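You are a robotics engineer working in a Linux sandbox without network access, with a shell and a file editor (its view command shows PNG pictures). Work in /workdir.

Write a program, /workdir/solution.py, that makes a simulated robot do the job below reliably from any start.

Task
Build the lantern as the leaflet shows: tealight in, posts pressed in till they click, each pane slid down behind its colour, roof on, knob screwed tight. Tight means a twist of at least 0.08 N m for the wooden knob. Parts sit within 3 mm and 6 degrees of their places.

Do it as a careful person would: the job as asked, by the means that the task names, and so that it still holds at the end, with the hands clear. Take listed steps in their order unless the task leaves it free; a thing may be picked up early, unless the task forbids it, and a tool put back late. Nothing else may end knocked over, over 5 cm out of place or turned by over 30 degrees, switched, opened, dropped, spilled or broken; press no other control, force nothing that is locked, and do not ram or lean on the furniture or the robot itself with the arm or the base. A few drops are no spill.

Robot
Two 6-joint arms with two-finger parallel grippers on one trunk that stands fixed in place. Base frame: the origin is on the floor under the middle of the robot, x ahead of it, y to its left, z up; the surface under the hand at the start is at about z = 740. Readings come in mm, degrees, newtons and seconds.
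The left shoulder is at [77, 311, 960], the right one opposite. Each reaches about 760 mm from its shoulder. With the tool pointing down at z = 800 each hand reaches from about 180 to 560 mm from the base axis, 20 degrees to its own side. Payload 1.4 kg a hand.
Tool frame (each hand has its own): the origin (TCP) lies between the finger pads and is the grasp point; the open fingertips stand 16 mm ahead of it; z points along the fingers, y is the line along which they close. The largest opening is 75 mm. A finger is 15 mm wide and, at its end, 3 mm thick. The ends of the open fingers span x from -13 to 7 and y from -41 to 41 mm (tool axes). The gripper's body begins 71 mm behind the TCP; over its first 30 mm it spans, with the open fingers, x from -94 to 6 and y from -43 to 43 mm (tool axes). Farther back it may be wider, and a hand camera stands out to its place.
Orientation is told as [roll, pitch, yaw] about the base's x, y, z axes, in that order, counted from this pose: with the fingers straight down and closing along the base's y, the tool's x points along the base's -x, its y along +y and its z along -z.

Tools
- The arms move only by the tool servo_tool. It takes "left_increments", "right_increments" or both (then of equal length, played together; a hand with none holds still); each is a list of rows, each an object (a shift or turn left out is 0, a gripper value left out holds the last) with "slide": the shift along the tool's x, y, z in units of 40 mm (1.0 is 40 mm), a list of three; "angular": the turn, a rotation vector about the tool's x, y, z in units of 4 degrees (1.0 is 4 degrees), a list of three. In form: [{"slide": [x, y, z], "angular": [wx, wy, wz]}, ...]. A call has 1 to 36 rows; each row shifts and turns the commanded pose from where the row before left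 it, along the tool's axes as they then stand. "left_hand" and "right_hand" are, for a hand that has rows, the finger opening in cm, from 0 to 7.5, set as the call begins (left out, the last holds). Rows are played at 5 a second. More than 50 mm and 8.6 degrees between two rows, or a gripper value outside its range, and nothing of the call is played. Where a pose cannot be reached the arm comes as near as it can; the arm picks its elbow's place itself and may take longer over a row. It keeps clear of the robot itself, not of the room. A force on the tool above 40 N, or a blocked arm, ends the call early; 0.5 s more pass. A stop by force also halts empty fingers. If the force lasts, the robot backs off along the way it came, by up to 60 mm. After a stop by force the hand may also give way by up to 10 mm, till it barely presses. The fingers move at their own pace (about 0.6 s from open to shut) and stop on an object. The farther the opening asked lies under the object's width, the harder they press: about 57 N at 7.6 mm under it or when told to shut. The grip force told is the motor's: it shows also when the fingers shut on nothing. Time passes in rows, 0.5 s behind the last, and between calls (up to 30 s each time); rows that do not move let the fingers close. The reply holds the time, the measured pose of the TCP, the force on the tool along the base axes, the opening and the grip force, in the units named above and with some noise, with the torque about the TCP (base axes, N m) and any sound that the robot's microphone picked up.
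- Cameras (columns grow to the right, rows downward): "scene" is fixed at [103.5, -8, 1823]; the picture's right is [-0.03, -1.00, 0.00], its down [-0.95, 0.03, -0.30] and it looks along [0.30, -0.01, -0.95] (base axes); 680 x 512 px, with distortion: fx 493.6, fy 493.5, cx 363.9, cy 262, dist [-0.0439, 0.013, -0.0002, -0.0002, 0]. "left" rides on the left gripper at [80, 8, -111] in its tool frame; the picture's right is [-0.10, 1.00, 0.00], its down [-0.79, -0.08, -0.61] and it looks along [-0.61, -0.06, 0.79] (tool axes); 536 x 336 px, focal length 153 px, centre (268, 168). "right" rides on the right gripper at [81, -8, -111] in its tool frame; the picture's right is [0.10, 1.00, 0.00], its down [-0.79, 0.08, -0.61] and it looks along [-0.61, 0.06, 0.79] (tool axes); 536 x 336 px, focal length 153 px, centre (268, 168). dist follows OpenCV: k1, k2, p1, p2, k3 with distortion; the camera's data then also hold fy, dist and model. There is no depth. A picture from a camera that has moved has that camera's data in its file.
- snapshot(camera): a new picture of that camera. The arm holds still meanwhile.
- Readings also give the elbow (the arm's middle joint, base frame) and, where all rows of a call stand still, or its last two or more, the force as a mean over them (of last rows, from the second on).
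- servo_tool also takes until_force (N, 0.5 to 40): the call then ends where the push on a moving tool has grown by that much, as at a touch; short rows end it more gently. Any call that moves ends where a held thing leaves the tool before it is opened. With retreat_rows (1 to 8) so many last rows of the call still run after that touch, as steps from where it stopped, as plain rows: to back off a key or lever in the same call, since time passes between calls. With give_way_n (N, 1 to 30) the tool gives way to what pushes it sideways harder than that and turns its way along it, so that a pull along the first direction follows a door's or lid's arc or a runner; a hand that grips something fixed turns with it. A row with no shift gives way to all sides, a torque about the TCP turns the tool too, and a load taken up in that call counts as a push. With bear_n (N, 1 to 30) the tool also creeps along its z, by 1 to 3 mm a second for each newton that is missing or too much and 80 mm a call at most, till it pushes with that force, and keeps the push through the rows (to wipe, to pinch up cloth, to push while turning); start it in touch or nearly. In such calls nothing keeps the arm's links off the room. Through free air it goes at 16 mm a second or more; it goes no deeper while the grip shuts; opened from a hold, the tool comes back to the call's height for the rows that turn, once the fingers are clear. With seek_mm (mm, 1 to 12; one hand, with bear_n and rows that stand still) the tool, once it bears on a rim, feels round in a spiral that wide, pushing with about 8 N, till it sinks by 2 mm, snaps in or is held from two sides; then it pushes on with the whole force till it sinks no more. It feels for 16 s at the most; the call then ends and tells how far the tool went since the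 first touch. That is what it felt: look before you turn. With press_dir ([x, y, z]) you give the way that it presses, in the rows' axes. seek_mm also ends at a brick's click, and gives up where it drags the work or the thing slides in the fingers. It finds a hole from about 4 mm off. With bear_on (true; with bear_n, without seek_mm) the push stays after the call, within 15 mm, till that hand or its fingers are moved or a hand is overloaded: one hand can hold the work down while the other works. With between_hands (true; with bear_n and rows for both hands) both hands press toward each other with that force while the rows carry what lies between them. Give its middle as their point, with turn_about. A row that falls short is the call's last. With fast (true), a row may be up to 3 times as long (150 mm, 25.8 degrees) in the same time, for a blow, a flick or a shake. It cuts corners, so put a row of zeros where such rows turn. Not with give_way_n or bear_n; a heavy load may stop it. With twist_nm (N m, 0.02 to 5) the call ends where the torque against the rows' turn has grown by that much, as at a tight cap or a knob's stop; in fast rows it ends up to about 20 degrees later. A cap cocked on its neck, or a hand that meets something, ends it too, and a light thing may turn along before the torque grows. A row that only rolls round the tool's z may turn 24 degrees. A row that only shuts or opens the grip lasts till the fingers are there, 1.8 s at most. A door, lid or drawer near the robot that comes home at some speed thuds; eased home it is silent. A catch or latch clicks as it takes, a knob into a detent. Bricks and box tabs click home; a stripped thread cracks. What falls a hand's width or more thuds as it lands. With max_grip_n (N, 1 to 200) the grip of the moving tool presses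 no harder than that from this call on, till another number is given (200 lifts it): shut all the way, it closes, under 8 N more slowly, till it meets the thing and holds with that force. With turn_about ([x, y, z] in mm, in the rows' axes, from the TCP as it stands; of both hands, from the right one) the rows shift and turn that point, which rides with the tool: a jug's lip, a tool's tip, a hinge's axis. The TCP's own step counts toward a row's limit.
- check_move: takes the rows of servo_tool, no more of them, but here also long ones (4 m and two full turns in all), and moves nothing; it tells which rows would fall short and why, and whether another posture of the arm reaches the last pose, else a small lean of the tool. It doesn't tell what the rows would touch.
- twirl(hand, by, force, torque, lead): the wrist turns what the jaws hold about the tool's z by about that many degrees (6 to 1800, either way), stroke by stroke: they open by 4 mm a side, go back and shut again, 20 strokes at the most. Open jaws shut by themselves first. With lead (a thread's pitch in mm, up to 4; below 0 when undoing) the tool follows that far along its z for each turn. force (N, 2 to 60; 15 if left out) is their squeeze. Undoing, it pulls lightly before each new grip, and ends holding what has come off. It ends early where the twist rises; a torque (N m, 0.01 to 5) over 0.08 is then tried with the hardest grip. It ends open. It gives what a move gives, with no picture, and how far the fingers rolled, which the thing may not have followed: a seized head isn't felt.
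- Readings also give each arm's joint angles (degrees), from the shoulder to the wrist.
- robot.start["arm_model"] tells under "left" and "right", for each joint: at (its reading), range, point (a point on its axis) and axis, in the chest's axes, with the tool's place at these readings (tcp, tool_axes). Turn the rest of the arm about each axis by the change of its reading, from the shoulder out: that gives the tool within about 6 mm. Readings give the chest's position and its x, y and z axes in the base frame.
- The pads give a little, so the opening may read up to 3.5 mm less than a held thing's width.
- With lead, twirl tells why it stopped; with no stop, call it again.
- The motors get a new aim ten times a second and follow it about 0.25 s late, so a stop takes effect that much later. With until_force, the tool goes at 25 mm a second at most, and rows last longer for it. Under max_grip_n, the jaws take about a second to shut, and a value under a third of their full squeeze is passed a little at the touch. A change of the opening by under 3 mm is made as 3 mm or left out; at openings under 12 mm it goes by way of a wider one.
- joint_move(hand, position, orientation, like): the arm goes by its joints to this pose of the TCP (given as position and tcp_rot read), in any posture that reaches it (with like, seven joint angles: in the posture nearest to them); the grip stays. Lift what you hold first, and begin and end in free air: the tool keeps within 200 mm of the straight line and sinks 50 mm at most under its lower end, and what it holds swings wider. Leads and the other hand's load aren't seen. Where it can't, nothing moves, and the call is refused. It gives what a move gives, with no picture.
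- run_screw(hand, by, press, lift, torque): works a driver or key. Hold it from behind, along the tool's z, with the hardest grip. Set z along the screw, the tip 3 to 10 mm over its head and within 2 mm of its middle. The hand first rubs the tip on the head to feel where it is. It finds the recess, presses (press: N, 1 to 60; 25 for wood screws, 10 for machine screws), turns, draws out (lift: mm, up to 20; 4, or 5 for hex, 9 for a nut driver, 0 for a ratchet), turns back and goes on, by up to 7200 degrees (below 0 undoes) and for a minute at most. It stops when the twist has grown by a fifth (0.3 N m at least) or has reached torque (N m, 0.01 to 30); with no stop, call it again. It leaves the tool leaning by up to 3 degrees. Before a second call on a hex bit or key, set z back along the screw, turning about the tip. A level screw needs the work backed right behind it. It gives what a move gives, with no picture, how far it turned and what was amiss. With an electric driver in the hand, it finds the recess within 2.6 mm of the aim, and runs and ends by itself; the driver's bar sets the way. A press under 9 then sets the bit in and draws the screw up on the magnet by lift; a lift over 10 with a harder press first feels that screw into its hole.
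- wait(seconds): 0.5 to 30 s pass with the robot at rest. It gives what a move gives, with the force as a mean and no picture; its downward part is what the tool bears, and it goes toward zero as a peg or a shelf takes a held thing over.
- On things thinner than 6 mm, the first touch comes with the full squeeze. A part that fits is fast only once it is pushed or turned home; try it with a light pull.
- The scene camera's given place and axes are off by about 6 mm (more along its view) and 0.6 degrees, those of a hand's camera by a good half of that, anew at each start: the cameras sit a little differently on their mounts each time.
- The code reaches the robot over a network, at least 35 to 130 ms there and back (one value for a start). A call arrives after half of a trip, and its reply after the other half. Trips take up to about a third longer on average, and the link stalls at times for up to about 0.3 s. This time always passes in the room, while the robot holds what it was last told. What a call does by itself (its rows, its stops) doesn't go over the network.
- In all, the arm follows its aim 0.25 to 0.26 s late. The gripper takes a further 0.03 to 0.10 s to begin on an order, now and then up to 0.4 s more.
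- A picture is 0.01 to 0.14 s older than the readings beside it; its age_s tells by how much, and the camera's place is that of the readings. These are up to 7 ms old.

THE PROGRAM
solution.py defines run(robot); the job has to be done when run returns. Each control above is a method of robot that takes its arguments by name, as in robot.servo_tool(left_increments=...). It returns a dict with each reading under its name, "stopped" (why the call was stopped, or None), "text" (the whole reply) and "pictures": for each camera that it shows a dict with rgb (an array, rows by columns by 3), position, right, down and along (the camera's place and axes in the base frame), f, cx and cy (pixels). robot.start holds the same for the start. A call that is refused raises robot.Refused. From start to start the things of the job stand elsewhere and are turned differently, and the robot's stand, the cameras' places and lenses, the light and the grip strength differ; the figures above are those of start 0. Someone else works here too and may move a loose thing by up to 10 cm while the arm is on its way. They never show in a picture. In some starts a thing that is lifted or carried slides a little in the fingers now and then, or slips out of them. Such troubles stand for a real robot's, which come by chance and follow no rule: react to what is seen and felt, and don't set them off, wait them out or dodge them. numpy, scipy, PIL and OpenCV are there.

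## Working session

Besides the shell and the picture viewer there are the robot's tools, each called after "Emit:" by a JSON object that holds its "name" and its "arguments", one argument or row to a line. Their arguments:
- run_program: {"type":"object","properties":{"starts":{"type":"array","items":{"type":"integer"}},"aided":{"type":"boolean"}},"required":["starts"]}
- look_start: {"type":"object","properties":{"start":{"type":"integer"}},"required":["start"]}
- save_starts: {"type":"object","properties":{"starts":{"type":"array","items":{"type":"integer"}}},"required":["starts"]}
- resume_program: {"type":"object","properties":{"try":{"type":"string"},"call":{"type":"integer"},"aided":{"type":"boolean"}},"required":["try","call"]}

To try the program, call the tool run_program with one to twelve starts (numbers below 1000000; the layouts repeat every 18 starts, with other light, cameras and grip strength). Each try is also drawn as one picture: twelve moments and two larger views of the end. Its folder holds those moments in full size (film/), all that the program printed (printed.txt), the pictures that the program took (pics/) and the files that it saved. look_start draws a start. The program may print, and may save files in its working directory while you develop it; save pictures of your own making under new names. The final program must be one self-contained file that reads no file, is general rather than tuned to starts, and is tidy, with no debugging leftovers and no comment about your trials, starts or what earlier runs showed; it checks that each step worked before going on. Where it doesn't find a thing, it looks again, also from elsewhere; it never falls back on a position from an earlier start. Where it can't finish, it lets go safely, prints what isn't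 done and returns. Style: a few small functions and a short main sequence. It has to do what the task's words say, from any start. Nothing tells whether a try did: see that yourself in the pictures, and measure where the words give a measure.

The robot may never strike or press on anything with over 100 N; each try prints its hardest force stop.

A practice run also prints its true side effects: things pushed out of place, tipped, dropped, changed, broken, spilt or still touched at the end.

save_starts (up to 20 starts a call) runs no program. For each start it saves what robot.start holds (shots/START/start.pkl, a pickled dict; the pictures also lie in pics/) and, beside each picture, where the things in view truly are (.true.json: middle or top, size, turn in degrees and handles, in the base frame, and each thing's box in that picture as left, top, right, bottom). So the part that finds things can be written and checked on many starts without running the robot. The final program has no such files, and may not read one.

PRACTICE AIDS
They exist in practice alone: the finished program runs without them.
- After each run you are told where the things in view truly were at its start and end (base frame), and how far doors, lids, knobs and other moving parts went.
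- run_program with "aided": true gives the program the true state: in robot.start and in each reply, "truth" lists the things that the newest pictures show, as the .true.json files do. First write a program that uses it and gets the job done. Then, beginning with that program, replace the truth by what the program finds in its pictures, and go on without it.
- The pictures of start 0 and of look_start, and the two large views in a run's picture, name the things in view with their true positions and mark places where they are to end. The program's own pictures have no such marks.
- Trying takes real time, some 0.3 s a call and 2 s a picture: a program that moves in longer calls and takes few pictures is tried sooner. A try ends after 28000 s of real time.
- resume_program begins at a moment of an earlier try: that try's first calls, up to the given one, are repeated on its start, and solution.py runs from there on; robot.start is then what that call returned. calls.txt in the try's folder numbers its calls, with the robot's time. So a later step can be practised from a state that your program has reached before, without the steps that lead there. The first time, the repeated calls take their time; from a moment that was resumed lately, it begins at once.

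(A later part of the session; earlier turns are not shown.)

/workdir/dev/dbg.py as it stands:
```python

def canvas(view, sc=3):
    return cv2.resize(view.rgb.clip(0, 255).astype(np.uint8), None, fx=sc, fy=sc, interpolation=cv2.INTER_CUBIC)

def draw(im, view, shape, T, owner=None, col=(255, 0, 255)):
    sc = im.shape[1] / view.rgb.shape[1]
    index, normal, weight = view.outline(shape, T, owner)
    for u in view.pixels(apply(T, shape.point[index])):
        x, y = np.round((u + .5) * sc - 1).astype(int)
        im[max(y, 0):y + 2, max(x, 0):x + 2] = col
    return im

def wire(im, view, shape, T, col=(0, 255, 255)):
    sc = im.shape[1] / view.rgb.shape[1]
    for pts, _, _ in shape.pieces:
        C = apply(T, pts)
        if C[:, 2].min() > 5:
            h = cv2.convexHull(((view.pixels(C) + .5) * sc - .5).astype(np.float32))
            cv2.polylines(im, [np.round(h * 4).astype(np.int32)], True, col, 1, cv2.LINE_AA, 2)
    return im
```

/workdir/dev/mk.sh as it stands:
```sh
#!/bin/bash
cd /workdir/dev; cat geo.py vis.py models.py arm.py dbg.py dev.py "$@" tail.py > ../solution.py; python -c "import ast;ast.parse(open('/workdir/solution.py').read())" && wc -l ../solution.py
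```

```bash
cd /workdir; ls; ls runs | tail -20; wc -l src/*.py; cat src/mk.sh
```

```text
dev
pics
runs
shots
solution.py
src
start0
tmp
004_start9
005_start2
006_start2
007_start2
008_start2
009_start2
010_start2
011_start2
012_start2
013_start2
014_start2
015_start2
016_start2
017_start2
018_start2
019_start2
020_start2
020_start4
020_start7
020_start9
   99 src/a_geo.py
  184 src/b_vis.py
  109 src/c_kit.py
  296 src/d_arm.py
  163 src/e_find.py
  225 src/f_job.py
   46 src/lv.py
   53 src/plantest.py
    2 src/sub.py
  111 src/z_dev.py
 1288 total
#!/bin/bash
# mk.sh [checkpoint path] : development build;  mk.sh final : clean build
cd /workdir/src
if [ "$1" = final ]; then cat [a-g]_*.py > ../solution.py
else (cat [a-g]_*.py z_dev.py; echo "RESUME = '$1'") > ../solution.py; fi
python -c "import ast;ast.parse(open('/workdir/solution.py').read())" && wc -l ../solution.py
```

```bash
cd /workdir/src; cat a_geo.py b_vis.py c_kit.py
```

```text
"""Builds the lantern: tealight in, posts clicked home, panes behind their colours, roof on, knob screwed tight.

The hands' readings are off by millimetres and degrees, so every picture of a hand's camera is matched against a
model of the kit. That tells where the hand truly is, where the parts lie and how they sit in the fingers.
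"""
from dataclasses import dataclass
from functools import lru_cache

import cv2
import numpy as np
from scipy.linalg import block_diag
from scipy.optimize import linear_sum_assignment
from scipy.spatial import ConvexHull
from scipy.spatial.transform import Rotation


class Trouble(Exception):
    """A step did not work out."""


# ------------------------------------------------------------------ geometry (mm, degrees, 4 x 4 poses)

DOWN = np.diag([-1.0, 1.0, -1.0])


def rot(vector):
    return Rotation.from_rotvec(vector, degrees=True).as_matrix()


def pose(R=np.eye(3), p=(0, 0, 0)):
    T = np.eye(4)
    T[:3, :3], T[:3, 3] = R, p
    return T


def shift(x=0, y=0, z=0):
    return pose(p=(x, y, z))


def spin(degrees):
    return pose(rot([0, 0, degrees]))


def pitch(degrees):
    return pose(rot([0, degrees, 0]))


def nudge(x):
    """The pose for a shift and a rotation vector, or one pose for each row of them."""
    T = np.tile(np.eye(4), x.shape[:-1] + (1, 1))
    T[..., :3, :3], T[..., :3, 3] = rot(x[..., 3:]), x[..., :3]
    return T


def inv(T):
    return pose(T[:3, :3].T, -T[:3, :3].T @ T[:3, 3])


def gap(A, B):
    """Shift and turn from pose A to pose B, along A's axes."""
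    D = inv(A) @ B
    return np.r_[D[:3, 3], Rotation.from_matrix(D[:3, :3]).as_rotvec(degrees=True)]


def apply(T, points):
    return np.asarray(points, float) @ T[:3, :3].T + T[:3, 3]


def norm(v):
    return np.linalg.norm(v, axis=-1)


def unit(v):
    return v / (norm(v)[..., None] + 1e-9)


def grid(*axes):
    return np.stack(np.meshgrid(*axes, indexing="ij"), -1).reshape(-1, len(axes)).astype(float)


def variances(*deviations):
    return np.diag(np.square(deviations, dtype=float))


def tool(yaw, lean, p=(0, 0, 0)):
    """Fingers down, leaned forward about the closing line, then turned about the vertical."""
    return pose(rot([0, 0, yaw]) @ rot([0, -lean, 0]) @ DOWN, p)


def box(centre, size):
    return grid(*[(-.5, .5)] * 3) * size + centre


def lathe(*rings, n=24):
    """Points of a round body, given as (radius, height) pairs."""
    a = np.arange(n) * 2 * np.pi / n
    return np.vstack([np.c_[r * np.cos(a), r * np.sin(a), np.full(n, z)] for r, z in rings])


# ------------------------------------------------------------------ shapes and pictures

# Each material's red, green and blue, and how far its hue and its brightness may stray.
COLOURS = {name: np.array(values) for name, values in dict(
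    red=(145, 35, 27, .15, .8), green=(43, 105, 52, .10, .8), blue=(38, 58, 125, .12, .8),
    yellow=(175, 137, 20, .09, .7), slate=(92, 92, 90, .05, .7), inlay=(205, 165, 100, .05, .5),
    wood=(150, 116, 75, .05, .6), walnut=(54, 39, 29, .08, .65), brass=(120, 85, 26, .075, .9),
    copper=(140, 90, 33, .065, .8), wax=(185, 152, 58, .055, .8), finger=(38, 36, 33, .07, .75)).items()}


def edge_samples(hull, step):
    """Along a convex hull's edges: place, step to the next sample and the normals of the two faces."""
    for face, others in enumerate(hull.neighbors):
        for corner, other in enumerate(others):
            n1, n2 = hull.equations[[face, other], :3]
            if face < other and n1 @ n2 < 0.9999:
                a, b = hull.points[np.delete(hull.simplices[face], corner)]
                n = min(int(np.ceil(norm(b - a) / step - 0.07)), 50)
                yield from (np.concatenate([a + (b - a) * (k + .5) / n, (b - a) / n, n1, n2]) for k in range(n))


class Shape:
    """Convex pieces (points, colour, kind) with samples along their edges.

    A "body" shows its outline and hides what is behind it; a "patch" is flat paint,
    a "line" a thin painted line, and a "block" only hides and stands in the way.
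    """

    def __init__(self, *pieces, step=3.0):
        self.solids, drawn, rim = [], [], []
        for points, colour, kind in pieces:
            solid = kind in ("body", "block")
            hull = ConvexHull(points if solid else np.vstack([points, points + [0, 0, 0.01]]))
            samples = list(edge_samples(hull, step))
            if solid:
                self.solids.append(np.unique(hull.equations.round(4), axis=0))
                rim += [*points, *[s[:3] for s in samples[::2]]]
            if kind != "block":
                drawn += [np.r_[s, points.mean(0), COLOURS[colour], kind == "line"] for s in samples]
        drawn, self.rim = np.reshape(drawn, (-1, 21)), np.array(rim)
        self.point, self.along, self.n1, self.n2, self.inside = np.split(drawn[:, :15], 5, axis=1)
        self.colour, self.line = drawn[:, 15:20], drawn[:, 20] > 0
        self.middle, self.size = (self.rim.max(0) + self.rim.min(0)) / 2, np.ptp(self.rim, axis=0)

    def hides(self, eye, points):
        """Which points lie behind this shape, seen from the eye (all in the shape's frame)."""
        hidden, end = np.zeros(len(points), bool), 1 - 3 / norm(points - eye)
        for planes in self.solids:
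            rate = (points - eye) @ planes[:, :3].T + 1e-9
            t = -(planes[:, :3] @ eye + planes[:, 3] + 0.05) / rate
            hidden |= np.where(rate < 0, t, 0).max(1).clip(0) < np.minimum(np.where(rate > 0, t, 1).min(1), end)
        return hidden

    def distance(self, points, far=60.0):
        """About how near the nearest of the points comes; below 0 it is inside."""
        points = points[(np.abs(points - self.middle) < self.size / 2 + far).all(1)]
        if not len(points):
            return far
        return min((points @ planes[:, :3].T + planes[:, 3]).max(1).min() for planes in self.solids)


def clearance(a, A, b, B):
    """The gap between shape a at pose A and shape b at pose B."""
    return min(b.distance(apply(inv(B) @ A, a.rim)), a.distance(apply(inv(A) @ B, b.rim)))


def likeness(rgb, colour):
    """1 where a pixel has this material's hue, in light or shade; towards 0 elsewhere."""
    total, wanted = rgb.sum(-1) + 15, colour[..., :3].sum(-1) + 15
    hue = norm((rgb + 5) / total[..., None] - (colour[..., :3] + 5) / wanted[..., None])
    return 1 / (1 + (hue / colour[..., 3]) ** 4 + (np.log(total / wanted) / colour[..., 4]) ** 4)


class View:
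    """One picture of a hand's camera: "read" is the camera's pose as told, T its true pose in the kit's frame."""

    def __init__(self, picture, gain=1.0):
        self.rgb = (picture["rgb"] * gain).astype(np.float32)
        self.light = ((self.rgb / 255 + 0.055) / 1.055) ** 2.4
        self.f, self.centre = picture["f"], np.array([picture["cx"], picture["cy"]]) - 0.5
        axes = np.array([picture["right"], picture["down"], picture["along"]]).T
        self.read = pose(Rotation.from_matrix(axes).as_matrix(), picture["position"])
        self.T, self.blockers, self.maps = self.read, [], {}

    def pixels(self, points):
        return points[..., :2] / np.maximum(points[..., 2:], 1.0) * self.f + self.centre

    def sample(self, image, uv):
        flat = uv.reshape(-1, uv.shape[-2], 2).astype(np.float32)
        out = cv2.remap(image, flat[..., 0], flat[..., 1], cv2.INTER_LINEAR, borderMode=cv2.BORDER_REPLICATE)
        return out.reshape(uv.shape[:-1] + image.shape[2:])

    def like(self, colour):
        """The picture's likeness to a material, a little blurred."""
        if tuple(colour) not in self.maps:
            self.maps[tuple(colour)] = cv2.GaussianBlur(likeness(self.rgb, colour).astype(np.float32), (0, 0), 1)
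        return self.maps[tuple(colour)]

    def shows(self, points, but=None):
        """Which points (camera frame) are in the picture and not behind a known thing."""
        uv = self.pixels(points)
        seen = (points[:, 2] > 20) & (uv > 3).all(1) & (uv < np.array(self.rgb.shape[1::-1]) - 4).all(1)
        for owner, shape, T in self.blockers:
            if owner is not but and seen.any():
                back = inv(T)
                seen[seen] = ~shape.hides(back[:3, 3], apply(back, points[seen]))
        return seen

    def outline(self, shape, T, owner):
        """The shape's visible outline samples at pose T (camera frame): index, inward normal, weight."""
        eye = inv(T)[:3, 3]
        ray = shape.point - eye
        index = np.flatnonzero((ray * shape.n1).sum(1) * (ray * shape.n2).sum(1) < 0)
        index = index[self.shows(apply(T, shape.point[index]), owner) & ~shape.hides(eye, shape.point[index])]
        point, along = apply(T, shape.point[index]), shape.along[index] @ T[:3, :3].T
        step = self.pixels(point + along / 2) - self.pixels(point - along / 2)
        normal = unit(step[:, ::-1] * [1, -1])
        inward = self.pixels(point + unit(apply(T, shape.inside[index]) - point)) - self.pixels(point)
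        return index, normal * np.sign((normal * inward).sum(1))[:, None], np.minimum(norm(step) / 3, 1)

    def edges(self, uv, normal, colour, line, reach):
        """How far along each normal the piece's edge lies, and how clearly it shows (0 to 1)."""
        s = np.arange(-reach - 2.5, reach + 2.51, 0.5)
        at = uv[:, None] + s[:, None] * normal[:, None]
        light, like = self.sample(self.light, at), likeness(self.sample(self.rgb, at), colour[:, None])
        level = light[:, 4:-4]
        step = norm(light[:, 6:-2] - light[:, 2:-6])
        ridge = (level - (light[:, 7:-1] + light[:, 1:-7]) / 2).sum(2)
        size = np.where(line[:, None], ridge, step)
        fits = np.where(line[:, None], 1, like[:, 8:] * (1 - 0.8 * like[:, :-8]))
        score = (fits * np.clip(size / (norm(level) + 0.01), 0, 0.5) * np.exp(-.5 * (s[4:-4] / reach) ** 2))[:, 1:-1]
        score *= (size[:, 1:-1] >= size[:, :-2]) & (size[:, 1:-1] >= size[:, 2:])
        k, i = score.argmax(1) + 1, np.arange(len(uv))
        a, b, c = size[i, k - 1], size[i, k], size[i, k + 1]
        offset = s[k + 4] + 0.25 * np.clip((a - c) / np.minimum(a - 2 * b + c, -1e-9), -1, 1)
        return offset, np.clip((score.max(1) - 0.03) / 0.15, 0, 1)


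def fit(terms, prior, x, reaches=(4, 3, 2, 1.5, 1.5)):
    """Move parameters x until the outlines lie on the pictures' edges.

    terms(x) lists (view, shape, pose in the camera, owner); prior is the covariance of x.
    One more parameter lets all outlines swell or shrink a little, as blur and shine make them do.
    Returns x, its covariance and the share of the outline that was found.
    """
    known, x = np.linalg.inv(block_diag(prior, 0.3 ** 2)), np.r_[x, 0]
    for reach in reaches:
        moved = [terms(x[:-1] + 0.01 * e) for e in np.eye(len(prior))]
        rows = [np.zeros((0, len(x) + 3))]
        for n, (view, shape, T, owner) in enumerate(terms(x[:-1])):
            index, normal, weight = view.outline(shape, T, owner)
            if len(index):
                point = shape.point[index]
                uv = view.pixels(apply(T, point))
                offset, clear = view.edges(uv, normal, shape.colour[index], shape.line[index], reach)
                slope = [((view.pixels(apply(m[n][2], point)) - uv) * normal).sum(1) / 0.01 for m in moved]
                filled = ~shape.line[index]
                rows.append(np.c_[offset - x[-1] * filled, clear, weight, np.array(slope).T, filled])
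        rows = np.vstack(rows)
        (offset, clear, weight), J, dx = rows[:, :3].T, rows[:, 3:], np.zeros(len(x))
        for scale in (2, 1.5, 1, 1, 1, 1):
            w = clear * weight / (1 + ((offset - J @ dx) / (scale * reach / 4.5)) ** 2) / 0.5 ** 2
            information = J.T @ (J * w[:, None]) + known
            dx = np.linalg.solve(information, J.T @ (w * offset) - known @ x)
        x = x + dx
    found = weight * np.minimum(1.3 * clear, 1) * (np.abs(offset - J @ dx) < 0.8)
    return x[:-1], np.linalg.inv(information)[:-1, :-1], found.sum() / (weight.sum() + 3)


def search(view, shape, T, candidates, owner):
    """How well each candidate pose (camera frame, turned much like T) has the shape's colours inside its outline."""
    index, normal, weight = view.outline(shape, T, owner)
    keep = np.flatnonzero(~shape.line[index])
    keep = keep[::1 + len(keep) // 150]
    index, normal, weight = index[keep], normal[keep], weight[keep]
    uv = view.pixels(shape.point[index] @ candidates[:, :3, :3].transpose(0, 2, 1) + candidates[:, None, :3, 3])
    score = np.zeros(len(candidates))
    for colour in np.unique(shape.colour[index], axis=0):
        own = (shape.colour[index] == colour).all(1)
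        inside, outside = (view.sample(view.like(colour), uv[:, own] + side * normal[own]) for side in (2, -2))
        score += (inside - outside).clip(0) @ weight[own]
    return score / (weight.sum() + 3)


# ------------------------------------------------------------------ the kit and the hand
# The kit's frame stays with the board. Its origin is the middle of the lantern base's top as first seen;
# z is up and x points away from the robot.

TABLE_HEIGHT = 740.0                # about, in the robot's frame
BOARD_TOP, TABLE_TOP = -20.0, -29.0
SOCKET = 44.15                      # the posts stand at +-SOCKET in x and y
BAR = 57.3                          # the middle of a colour bar
PANE_COLOURS = ("red", "green", "blue", "yellow")
POST_RACK = [(68.0, 135.0 + 60 * k) for k in range(4)]
PANE_RACK = [(55.2, -160.0), (55.2, -270.0), (-45.0, -165.0), (-45.0, -275.0)]

BOARD = Shape((box([0, 0.5, -24.5], [209.7, 800, 9]), "wood", "body"),
              (box([68.2, 226, -13.9], [35.7, 221, 12.2]), "walnut", "body"),
              *[(box([x, y, -12.2], [19.6, 79.5, 15.6]), "walnut", "body") for x, y in PANE_RACK])
# What the hands keep off: the table, the leaflet behind the board and the room beyond the board's left end.
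SURROUNDINGS = Shape((box([0, 0, TABLE_TOP - 30], [1400, 1800, 60]), None, "block"),
                     (np.vstack([box([255, 40, TABLE_TOP], [250, 420, 0]), box([340, 40, 240], [80, 420, 0])]), None, "block"),
                     (box([-50, 650, 0], [360, 290, 80]), None, "block"))
TRUNK = Shape((box([0, 0, 1000], [220, 800, 800]), None, "block"))     # in the robot's frame


def base_shape(sides):
    """The slate base; sides names its colour bars counter-clockwise from +x."""
    pieces = [(box([0, 0, -10], [136, 136, 20]), "slate", "body"), (lathe((22.8, 0.2), n=48), "inlay", "line")]
    for k, colour in enumerate(sides):
        pieces += [(apply(spin(90 * k), box([BAR, 0, 0.2], [16, 60, 0])), colour, "patch"),
                   (apply(spin(90 * k), box([SOCKET, SOCKET, 0.2], [14, 14, 0])), "inlay", "line")]
    return Shape(*pieces)


def ground(points):
    """The height of the base, the board or the table under these points."""
    off = np.abs(points[..., :2])
    return np.select([(off < 68).all(-1), (off < BOARD.size[:2] / 2).all(-1)], [0, BOARD_TOP], TABLE_TOP)


@dataclass
class Kind:
    """How one kind of part looks and is handled; poses are in the part's frame, with z along its axis."""
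    shape: Shape
    colour: str
    symmetry: float     # it looks the same after this turn about its axis
    rests: list         # the attitudes in which it may be found
    grips: list         # the tool's poses for holding it, the better ones first
    width: float        # the fingers' opening as they hold it
    opening: float      # and as they come and go
    squeeze: float      # N
    entry: float        # this high above its place it first meets it
    push: float         # how far the arm's aim may sink below it to seat it
    tilt: float = 2.0   # how far it may lean at rest


def turned(step, end, attitude=np.eye(4)):
    return [spin(a) @ attitude for a in np.arange(0, end, step)]


TEALIGHT = Kind(
    Shape((lathe((19.5, 0), (19.5, 14.9)), "wax", "block"), (lathe((19.3, 15), n=32), "wax", "patch")), "wax", 20,
    [np.eye(4)], [tool(0, 25, (-5, 0, 23)), tool(0, 12, (-2, 0, 23)), tool(0, 35, (-7, 0, 22.4))],
    width=38, opening=62, squeeze=15, entry=5, push=4, tilt=12)
POST = Kind(
    Shape((box([0, 0, 50], [16, 16, 100]), "brass", "body"), (box([0, 0, -4], [10, 10, 8]), "brass", "block")), "brass", 90,
    turned(15, 360, pitch(90)), [tool(0, lean, (-2, 0, 88)) for lean in (50, 40, 60)],
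    width=15.3, opening=40, squeeze=200, entry=9, push=28)
PANES = {colour: Kind(
    Shape((box([0, 0, 49], [3, 78, 98]), colour, "body")), colour, 180,
    turned(15, 360, pitch(90)), [tool(90, lean, (0, max(lean - 50, 0) * 0.8, 89)) for lean in (50, 42, 57, 35, 63)],
    width=2.1, opening=24, squeeze=200, entry=100, push=6) for colour in PANE_COLOURS}
ROOF = Kind(
    Shape((box([0, 0, 3.5], [114, 114, 7]), "copper", "body"),
          (np.vstack([box([0, 0, 7], [114, 114, 0]), box([0, 0, 29], [34, 34, 0])]), "copper", "body"),
          (lathe((14, 29), (14, 47)), "copper", "body"), (lathe((2.5, 47), (2.5, 57), n=8), "copper", "block")), "copper", 90,
    turned(10, 90), [spin(yaw) @ tool(0, 50, (-4, 0, 44)) for yaw in (0, 20, -20, 45)],
    width=28.6, opening=55, squeeze=200, entry=6, push=6)
KNOB = Kind(
    Shape((lathe((13, 0), (13, 14)), "walnut", "body"),
          (lathe(*[(13 * np.cos(a), 21 + 13 * np.sin(a)) for a in np.radians(np.arange(-30, 90, 15))]), "walnut", "body")),
    "walnut", 15, [np.eye(4)] + turned(15, 360, pitch(90)),
    [tool(0, 40, (-3, 0, 19.5)), tool(0, 60, (-6, 0, 14)), tool(0, 75, (-6, 0, 12)), tool(0, 88, (-6, 0, 11)),
     tool(0, 90, (-6, 0, 19)) @ spin(180), tool(0, 88, (-12, 0, 13)), tool(0, 90, (-12, 0, 17)) @ spin(180)],
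    width=25, opening=39, squeeze=30, entry=3, push=3)

# A finger's cross-sections: z, front x, back x, inner y and outer y (beyond half the opening).
FINGER = np.array([[15.5, 5.1, -5.3, 0.1, 3.1], [5, 5.5, -14.8, 0.1, 4.4], [-6, 5.9, -23.7, 0.3, 5.7],
                   [-23, 7.1, -38.1, 1.2, 10.2], [-40, 7, -52.1, 2, 17.9], [-60, 8, -72, 2.5, 24.5],
                   [-71, 8, -92, 2.5, 25]])


def finger_pieces(opening, kind, grow=0.0, sections=FINGER):
    pieces = []
    for side in (1, -1):
        cuts = [[[x + dx, side * (opening / 2 + y + dy), z + grow] for x, dx, y, dy in (
            (front, grow, inner, -grow), (front, grow, outer, grow), (back, -grow, inner, -grow), (back, -grow, inner, grow + .5))]
            for z, front, back, inner, outer in sections]
        pieces += [(np.array(a + b), "finger", kind) for a, b in zip(cuts, cuts[1:])]
    return pieces


@lru_cache(None)
def hand_shape(opening, camera_side=0):
    """The hand as it hides things from its own camera or, with that camera and its stalk, as it takes up room."""
    body = [box([-44, 0, -86], [104, 100, 42]), box([-45, 0, -180], [76, 76, 160])]
    if camera_side:
        camera = np.array([86.7, 8.7 * camera_side, -119.7])
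        body += [apply(pitch(-37.7), box(0, 28)) + camera, np.vstack([box(camera, 14), box([-20, 0, -130], 14)])]
    return Shape(*finger_pieces(opening, "block", 0 if camera_side else 1.5), *[(b, None, "block") for b in body], step=5)
```

```bash
cd /workdir/src; cat d_arm.py e_find.py
```

```text
# ------------------------------------------------------------------ the arms


class Kinematics:
    JOINTS = [0, 1, 3, 4, 5, 6]

    def __init__(self, start, side):
        model, chest = start["arm_model"][side], np.array(start["chest position"])
        self.at, self.range, self.point, self.axis = (np.array(model[k], float)[self.JOINTS]
                                                      for k in ("at", "range", "point", "axis"))
        self.point, self.axis = self.point + chest, unit(self.axis)
        self.range[2, 0] += 14      # keep the elbow bent
        self.home = pose(Rotation.from_matrix(np.array(model["tool_axes"]).T).as_matrix(), chest + model["tcp"])

    def forward(self, q):
        """The tool's pose, and how it shifts and turns along its own axes for a degree of each joint."""
        T, points, axes = np.eye(4), [], []
        for point, axis, R in zip(self.point, self.axis, rot(self.axis * (q - self.at)[:, None])):
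            points.append(apply(T, point))
            axes.append(T[:3, :3] @ axis)
            T = T @ pose(R, point - R @ point)
        T = T @ self.home
        shifts = np.radians(np.cross(axes, T[:3, 3] - np.array(points)))
        return T, np.hstack([shifts @ T[:3, :3], np.array(axes) @ T[:3, :3]]).T

    def solve(self, goal, q):
        """Joint angles for a pose and the degrees left to the nearest limit (below 0: out of reach)."""
        scale = np.array([1, 1, 1, 4, 4, 4.0])
        for _ in range(20):
            T, J = self.forward(q)
            error, J = gap(T, goal) * scale, J * scale[:, None]
            if norm(error) < 0.1:
                return q, min((q - self.range[:, 0]).min(), (self.range[:, 1] - q).min())
            step = np.linalg.solve(J.T @ J + 0.05 * np.eye(6), J.T @ error)
            q = np.clip(q + step * min(1, 30 / np.abs(step).max()), *self.range.T)
        return q, -norm(error)


class Drift:
    """Learns how the true tool pose differs from its reading: joint offsets, a misplaced kit and a smooth rest."""

    def __init__(self):
        self.seen = []

    @staticmethod
    def causes(T, J):
        R, kit = T[:3, :3], np.zeros((6, 6))
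        kit[:3, :3], kit[3:, 3:] = R.T, R.T
        kit[:3, 3:] = R.T @ np.radians(np.cross(np.eye(3), T[:3, 3])).T
        return np.hstack([J * [1, 1, 1.2, 2, 2, 3], kit * [12, 12, 5, .3, .3, 3], np.diag([1.5, 1.5, 1.5, .5, .5, .5])])

    @staticmethod
    def covariance(q1, causes1, q2, causes2):
        near = np.exp(-.5 * (norm(q1[:, None] - q2) / 30) ** 2)
        return causes1 @ causes2.T + np.kron(near, variances(1, 1, 1, .2, .2, .2))

    def add(self, q, causes, error, spread):
        self.seen = self.seen[:4] + self.seen[4:][-45:] + [(q, causes, error, spread)]
        q, causes, error, spread = zip(*self.seen)
        self.q, self.all_causes = np.array(q), np.vstack(causes)
        play = np.r_[np.full(len(q) - 1, 0.4), 0.15] ** 2
        noise = block_diag(*spread) + np.kron(np.diag(play), variances(1, 1, 1, .25, .25, .25))
        self.inverse = np.linalg.inv(self.covariance(self.q, self.all_causes, self.q, self.all_causes) + noise)
        self.weights = self.inverse @ np.concatenate(error)

    def predict(self, q, causes):
        own = self.covariance(q[None], causes, q[None], causes)
        if not self.seen:
            return np.zeros(6), own
        cross = self.covariance(q[None], causes, self.q, self.all_causes)
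        return cross @ self.weights, own - cross @ self.inverse @ cross.T


class Arm:
    """One arm and its camera. Poses given to it are true poses in the kit's frame."""

    def __init__(self, robot, side, bench):
        self.robot, self.side, self.bench = robot, side, bench
        self.sign = 1 if side == "left" else -1
        self.kin, self.drift = Kinematics(robot.start, side), Drift()
        self.note(robot.start)
        self.command, self.opening, self.gains = self.reading, self.width, []
        self.mount = self.given_mount = inv(self.reading) @ View(robot.start["pictures"][side]).read

    def note(self, reply):
        turn = Rotation.from_euler("xyz", reply[self.side + "_tcp_rot"], degrees=True).as_matrix()
        self.reading = pose(turn @ DOWN, reply[self.side + "_position"])
        self.q = np.array(reply[self.side + "_joint angles"])[Kinematics.JOINTS]
        self.width, self.reply = reply[self.side + "_grip_width"], reply

    def estimate(self, reading, q):
        """The reading in the kit's frame, what may set the tool off it, and by how much (mean and covariance)."""
        T = inv(self.bench.frame) @ reading
        causes = Drift.causes(T, self.kin.forward(q)[1])
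        return (T, causes) + self.drift.predict(q, causes)

    def truly(self, reading, q):
        T, _, error, _ = self.estimate(reading, q)
        return T @ nudge(error)

    @property
    def T(self):
        return self.truly(self.reading, self.q)

    @property
    def lag(self):
        """How far the tool stays above its aim: friction, and whatever it bears on."""
        return self.reading[2, 3] - self.command[2, 3]

    @property
    def other(self):
        return self.bench.right if self is self.bench.left else self.bench.left

    def aim(self, goal):
        """The reading at which the tool truly is at the goal, its joint angles and their margin."""
        reading, q = self.bench.frame @ goal, self.kin.at
        for _ in range(3):
            q, margin = self.kin.solve(reading, q)
            if margin < -60:
                break
            reading = self.bench.frame @ goal @ inv(nudge(self.estimate(reading, q)[2]))
        return reading, q, margin

    def room(self, T, opening, but=None, load=None):
        """How far the hand at pose T, and its load, stay from everything else."""
        own = [(hand_shape(round(opening), self.sign), T)] + ([(load.shape, T @ load.local)] if load else [])
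        things = [(SURROUNDINGS, np.eye(4)), (TRUNK, inv(self.bench.frame))]
        things += [(p.shape, p.T) for p in self.bench.known() if p not in (but, load)]
        other = hand_shape(round(self.other.width), -self.sign), self.other.T
        return min(min(clearance(*mine, *other) - 25, *[clearance(*mine, *thing) for thing in things]) for mine in own)

    def effort(self, goals, opening, but=None):
        """How awkward these poses are, from want of room or of reach; infinite where they cannot be had."""
        room = margin = 30
        for goal in goals:
            room = min(room, self.room(goal, opening, but))
            margin = min(margin, self.aim(goal)[2]) if room > -1 else 0
            if margin < 2:
                return np.inf
        return 6 * np.exp(-room / 2.5) + 15 / margin

    def play(self, waypoints, step=30.0, turn=7.0, rest=0, **options):
        """Run the commanded pose through the waypoints (readings) in straight pieces."""
        path = [self.command]
        for goal in waypoints:
            start, d = path[-1], gap(path[-1], goal)
            n = int(np.ceil(max(norm(d[:3]) / step, norm(d[3:]) / turn, 1e-3)))
            path += [start @ nudge(d * (k + 1) / n) for k in range(n)]
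        path += [path[-1]] * rest
        options[self.side + "_hand"] = self.opening / 10
        for k in range(0, len(path) - 1, 36):
            part = path[k:k + 37]
            rows = [{"slide": (d[:3] / 40).tolist(), "angular": (d[3:] / 4).tolist()} for d in map(gap, part, part[1:])]
            reply = self.robot.servo_tool(**{self.side + "_increments": rows}, **options)
            self.note(reply)
            self.other.note(reply)
            self.command = self.reading if reply["stopped"] else part[-1]
            if reply["stopped"] and "twist_nm" not in options:
                raise Trouble(f"the {self.side} arm was stopped: {reply['stopped']}")

    def line(self, *goals, **options):
        self.play([self.aim(goal)[0] for goal in goals], **options)

    def swing(self, q):
        """Go by the joints, so that every pose on the way is within reach."""
        steps = np.linspace(self.q, q, int(np.abs(q - self.q).max() / 6) + 2)[1:]
        self.play([self.kin.forward(s)[0] for s in steps], step=45, turn=8.4)

    def shortfall(self, stops):
        """By how much a way through these joint angles lacks room, allowing for tight spots at its ends."""
        load = next((p for p in self.bench.parts if p.carrier is self), None)
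        steps = np.vstack([np.linspace(a, b, int(np.abs(b - a).max() / 3) + 2) for a, b in zip(stops, stops[1:])])
        path = np.array([self.truly(self.kin.forward(q)[0], q) for q in steps])
        room = np.array([self.room(T, max(self.opening, self.width), load=load) for T in path])
        ends = [room[k] - 2 + 0.2 * norm(path[:, :3, 3] - path[k, :3, 3]) for k in (0, -1)]
        return (np.minimum(np.minimum(*ends), 20) - room).max()

    def travel(self, goal):
        """Go to the goal directly or, where things stand in the way, over and round them."""
        start, (_, end, margin), best = self.T, self.aim(goal), (12, None)
        top = max(start[2, 3], goal[2, 3])
        detours = [[shift(-back, 0, top + rise - T[2, 3]) @ T for T in ends]
                   for back, rise in ((0, 0), (0, 50), (70, 20), (50, 100), (130, 60), (110, 160))
                   for ends in ([start], [goal], [start, goal])]
        for vias in [[]] + detours if margin >= 0 else []:
            stops = [np.clip(self.aim(via)[1], *(self.kin.range + [6, -6]).T) for via in vias] + [end]
            best = min(best, (self.shortfall([self.q] + stops), stops), key=lambda way: way[0])
            if best[0] <= 0:
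                break
        if best[1] is None:
            raise Trouble(f"the {self.side} arm finds no free way")
        for q in best[1]:
            self.swing(q)

    def settle(self, goal, within=0.7):
        """Trim the command until friction no longer keeps the tool off the goal."""
        for _ in range(3):
            error = gap(self.T, goal)
            if norm(error[:3]) > within or norm(error[3:]) > within:
                self.play([self.command @ nudge(0.7 * error)])

    def fingers(self, opening, **options):
        self.opening = opening
        self.play([], rest=5, **options)

    def snapshot(self):
        view = View(self.robot.snapshot(camera=self.side)["pictures"][self.side], np.median(self.gains or [1], axis=0))
        self.reading = view.read @ inv(self.given_mount)
        return view

    def find_fingers(self, views):
        """The camera sits a little off its given place: measure by how much from the fingers' outline."""
        fingers, given = Shape(*finger_pieces(self.width, "body", sections=FINGER[:5]), step=2), inv(self.given_mount)
        tries = grid(*[np.arange(-8, 8.1, 1.6)] * 2, np.arange(-18, 18.1, 3), [0], [0], [0])
        x = tries[sum(search(view, fingers, given, nudge(tries) @ given, self) for view in views).argmax(), :3]
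        x, _, found = fit(lambda x: [(view, fingers, shift(*x) @ given, self) for view in views], variances(3, 3, 6), x)
        self.mount = self.given_mount @ shift(*-x)
        return found > 0.25

    def furnish(self, view, camera):
        """Give a picture its camera's pose, and tell it what may hide things in it."""
        view.T, hands = camera, {self: inv(self.mount), self.other: inv(camera) @ self.other.T}
        view.blockers = [(arm, hand_shape(round(arm.width)), T) for arm, T in hands.items()]
        view.blockers += [(p, p.shape, hands[p.carrier] @ p.local if p.carrier in hands else inv(camera) @ p.T)
                          for p in self.bench.known()]

    def locate(self, view):
        """Find where the camera and the lantern's base stand from the kit's edges, and learn from it."""
        T, causes, error, spread = self.estimate(self.reading, self.q)
        board, base, x = self.bench.board, self.bench.base, np.zeros(9)
        prior = block_diag(4 * spread + variances(1, 1, 1, .3, .3, .3), base.spread)

        def camera(x):
            return T @ nudge(error + x[:6]) @ self.mount

        def base_pose(x):
            return base.T @ shift(x[6], x[7]) @ spin(x[8])

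        def terms(x):
            return [(view, BOARD, inv(camera(x)), board), (view, base.shape, inv(camera(x)) @ base_pose(x), base)]

        self.furnish(view, camera(x))
        if np.trace(spread[3:, 3:]) > 1:
            turns = nudge(grid([0], [0], [0], *[np.arange(-7, 7.1)] * 2, np.arange(-6, 6.1, 2)))
            best = turns[sum(search(view, shape, P, turns @ P, owner) for _, shape, P, owner in terms(x)).argmax()]
            x[:6] = gap(T, camera(x) @ inv(best) @ inv(self.mount)) - error
            x = fit(terms, prior, x, (7, 6, 5, 4))[0]
            self.furnish(view, camera(x))
        x, spread, view.found = fit(terms, prior, x)
        if view.found > 0.35:
            self.drift.add(self.q, causes, error + x[:6], spread[:6, :6])
            base.local, base.spread = base_pose(x), spread[6:, 6:] + variances(.3, .3, .2)
        self.furnish(view, self.T @ self.mount)
        return view

    def balance(self, view):
        """The board's wood tells this camera's colour cast and brightness."""
        wood = apply(inv(view.T), grid(np.arange(-90, 91, 15), np.arange(-390, 391, 15), [BOARD_TOP]))
        wood = view.pixels(wood[view.shows(wood)])
        if len(wood) > 60 and view.found > 0.35:
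            gain = COLOURS["wood"][:3] / np.median(view.sample(view.rgb, wood), 0)
            self.gains.append(gain * np.median(self.gains or [1], axis=0))

    def look(self):
        view = self.locate(self.snapshot())
        self.balance(view)
        return view


class Part:
    """A thing that rides with its carrier (the base or a hand) or stands by itself; its pose is None till it is found."""

    def __init__(self, name, shape, T=None, kind=None, home=None):
        self.name, self.shape, self.kind, self.home = name, shape, kind, home
        self.carrier, self.local, self.spread, self.source = None, T, variances(1, 1, 1, 1, 1, 1), None

    @property
    def T(self):
        return self.carrier.T @ self.local if self.carrier else self.local

    def put(self, T, carrier=None):
        self.carrier, self.local = carrier, inv(carrier.T) @ T if carrier else T


class Bench:
    """The two arms and what is known of the kit."""

    def __init__(self, robot):
        self.frame, self.parts = np.eye(4), []
        self.board, self.base = Part("board", BOARD, np.eye(4)), None
        self.left, self.right = Arm(robot, "left", self), Arm(robot, "right", self)

    def known(self):
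        return [part for part in [self.board, self.base] + self.parts if part.local is not None]


# ------------------------------------------------------------------ finding things

SURE = 0.4      # a thing is there when this share of its outline shows
DRAWS = np.random.default_rng(0).normal(size=(800, 6)) * np.linspace(0, 2, 800)[:, None]


def base_in(view):
    """The base's frame and its bar colours, from four patches that lie round a square of the right size."""
    spots = []
    for colour in PANE_COLOURS:
        _, _, stats, middles = cv2.connectedComponentsWithStats((view.like(COLOURS[colour]) > 0.3).astype(np.uint8))
        middles = middles[1:][stats[1:, cv2.CC_STAT_AREA] >= 8][:20]
        rays = np.c_[(middles - view.centre) / view.f, np.ones(len(middles))] @ view.read[:3, :3].T
        spots.append(view.read[:3, 3] + rays * (TABLE_HEIGHT - TABLE_TOP - view.read[2, 3]) / np.minimum(rays[:, 2:], -1e-3))
    if min(map(len, spots)) == 0:
        return None
    picks = grid(*[range(len(s)) for s in spots]).astype(int)
    points = np.stack([s[picks[:, k]] for k, s in enumerate(spots)], 1)
    spokes = (points - points.mean(1, keepdims=True)) @ [1, 1j, 0]
    yaw = np.angle((spokes ** 4).sum(1)) / 4
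    side = np.round((np.angle(spokes) - yaw[:, None]) / (np.pi / 2)).astype(int) % 4
    error = np.abs(spokes - BAR * np.exp(1j * (yaw[:, None] + side * np.pi / 2))).max(1)
    error[(np.sort(side) != np.arange(4)).any(1)] = np.inf
    k = error.argmin()
    if error[k] > 14:
        return None
    return shift(*points[k].mean(0)) @ spin(np.degrees(yaw[k])), [PANE_COLOURS[i] for i in np.argsort(side[k])]


def match(views, part, T, spread, frame=None):
    """The pose near T in which the part fits the pictures best: (share of its outline found, pose, covariance).

    Shifts and turns count along the axes of the frame, by default level ones through the part's middle.
    """
    frame = shift(*apply(T, part.shape.middle)) if frame is None else frame
    tries = DRAWS @ np.linalg.cholesky(spread).T

    def moved(x):
        return frame @ nudge(x) @ inv(frame) @ T

    def terms(x):
        return [(view, part.shape, inv(view.T) @ moved(x), part) for view in views]

    score = sum(search(view, part.shape, P, inv(view.T) @ moved(tries), part) for view, _, P, _ in terms(tries[0]))
    near, best = (fit(terms, spread, tries[k]) for k in (0, score.argmax()))
    x, spread, found = best if best[2] > near[2] + 0.05 else near
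    return found, moved(x), spread


def recheck(views, part, T, spread, frame=None):
    """Like match, but stay close to T unless the pictures clearly show the part elsewhere."""
    kept, moved = (match(views, part, T, spread * k, frame) for k in (1, 16))
    return moved if moved[0] > kept[0] + 0.1 else kept


def resting(part, attitude, place):
    """The part's pose when it lies in this attitude with its middle over the place."""
    x, y, _ = place - apply(attitude, part.shape.middle)
    return shift(x, y, ground(place) - apply(attitude, part.shape.rim)[:, 2].min()) @ attitude


def spot(view, part, likely):
    """Search a whole picture for a loose part: patches of its colour first, then its outline in every attitude."""
    xs, ys, size = np.arange(-220, 141, 5), np.arange(-600, 601, 5), np.median(part.shape.size)
    places = grid(xs, ys, [0])
    places[:, 2] = ground(places) + 12
    points = apply(inv(view.T), places)
    like = view.sample(view.like(COLOURS[part.kind.colour]), view.pixels(points))
    like *= view.shows(points, part) & (norm(points) < 400)
    narrow, wide = (cv2.GaussianBlur(like.reshape(len(xs), -1), (0, 0), size / k).ravel() for k in (20, 6))
    patches, guesses = narrow - wide, []
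    offsets = nudge(grid(*[np.linspace(-1, 1, 13) * (10 + size / 6)] * 2, *[[0]] * 4))
    for _ in range(5):
        place = places[patches.argmax()]
        patches[norm(places - place) < size] = -1
        for attitude in part.kind.rests:
            tries = offsets @ resting(part, attitude, place)
            score = search(view, part.shape, inv(view.T) @ tries[len(tries) // 2], inv(view.T) @ tries, part)
            guesses.append((score.max(), tries[score.argmax()]))
    guesses.sort(key=lambda guess: -guess[0])
    spread = variances(4, 4, 2, part.kind.tilt, part.kind.tilt, 6)
    found, T, spread = max([match([view], part, T, spread) for T in likely + [T for _, T in guesses[:6]]], key=lambda m: m[0])
    if found > SURE:
        part.put(T)
        part.spread = spread
    return found > SURE


def confirm(view, part):
    """Is a part still about where it was? If so, take over what the picture adds."""
    found, T, spread = recheck([view], part, part.T, part.spread + variances(1, 1, .7, .5, .5, .5))
    if found > SURE:
        part.put(T, part.carrier)
        part.spread = spread
    return found > SURE


def look_at(arm, point, distance, yaw=0):
    """Take a picture that shows the point clear of the fingers, from about this distance and direction."""
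    choices = []
    for turn, lean in grid(np.arange(-90, 91, 30), (10, 25, 40, 55)):
        camera = tool(turn, lean) @ arm.mount
        goal = tool(turn, lean, point - apply(camera, unit(np.array([0, -0.3, 1])) * distance))
        choices.append((arm.effort([goal], arm.width) + abs(turn - yaw) / 60 + lean / 30, goal))
    arm.travel(min(choices, key=lambda choice: choice[0])[1])
    return arm.look()


def find(arm, part):
    """Look for a part from one place after another, and then once more from close by."""
    likely = [T for T in (part.T, part.source) if T is not None]
    places = [apply(T, part.shape.middle) for T in likely]
    places += [np.array([x, y * arm.sign, BOARD_TOP]) for x, y in ((10, 340), (0, 440), (-20, 220), (-100, 330), (0, 40))]
    for k, place in enumerate(places * 2):
        part.put(None)
        yaw = 0 if k < len(places) else -45 * arm.sign
        if spot(look_at(arm, place, 270, yaw), part, likely):
            if spot(look_at(arm, apply(part.T, part.shape.middle), 140 + part.shape.size.max() / 2, yaw), part, [part.T]):
                return
    part.put(None)
    raise Trouble(f"the {part.name} is nowhere to be seen")


def survey(robot):
    """Find the base, get to know the hands' cameras and see which pane stands in which rack."""
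    bench = Bench(robot)
    arms, views = (bench.right, bench.left), {}
    for k, (yaw, x, y) in enumerate(((-30, 380, 220), (-10, 400, 130), (-40, 340, 150), (0, 330, 200), (-20, 430, 170))):
        for arm in arms:
            arm.swing(arm.aim(tool(yaw * arm.sign, 25, (x, y * arm.sign, 950)))[1])
            views.setdefault(arm, [View(robot.start["pictures"][arm.side])]).append(arm.snapshot())
        seen = [base for arm in arms for view in views[arm][1:] if (base := base_in(view))]
        if k > 0 and seen and all([arm.find_fingers(views[arm]) for arm in arms]):
            break
    if not seen:
        raise Trouble("the lantern's base is nowhere to be seen")
    bench.frame, sides = seen[-1]
    bench.base = Part("base", base_shape(sides), np.eye(4))
    bench.base.spread = variances(1, 1, 1)

    corners = [(1, -1), (1, 1), (-1, -1), (-1, 1)]
    posts = [Part("post", POST.shape, shift(x, y, -8), POST, shift(i * SOCKET, j * SOCKET, -1))
             for (x, y), (i, j) in zip(POST_RACK, corners)]
    slots = [shift(x, y, BOARD_TOP) @ pitch(2) for x, y in PANE_RACK]
    panes = [Part(colour + " pane", PANES[colour].shape, slot, PANES[colour], spin(90 * k) @ shift(SOCKET))
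             for k, (colour, slot) in enumerate(zip(sides, slots))]
    bench.parts = [Part("tealight", TEALIGHT.shape, None, TEALIGHT, shift(z=-5)), *posts, *panes,
                   Part("roof", ROOF.shape, None, ROOF, shift(z=94)), Part("knob", KNOB.shape, None, KNOB, shift(z=141))]

    for arm in arms[::-1]:
        views = []
        for yaw, lean, x, y, z in ((-25, 10, -100, 150, 220), (-50, 35, -40, 140, 170), (10, 30, -70, 200, 190)):
            arm.swing(arm.aim(tool(yaw * arm.sign, lean, (x, y * arm.sign, z)))[1])
            views.append(arm.look())
        if not arm.drift.seen:
            raise Trouble("the board cannot be made out")
    scores = [[sum(search(view, pane.shape, inv(view.T) @ owner.T, inv(view.T) @ owner.T[None], owner)[0] for view in views)
               for owner in panes] for pane in panes]
    for pane, k in zip(panes, linear_sum_assignment(scores, maximize=True)[1]):
        pane.put(slots[k])
    return bench
```

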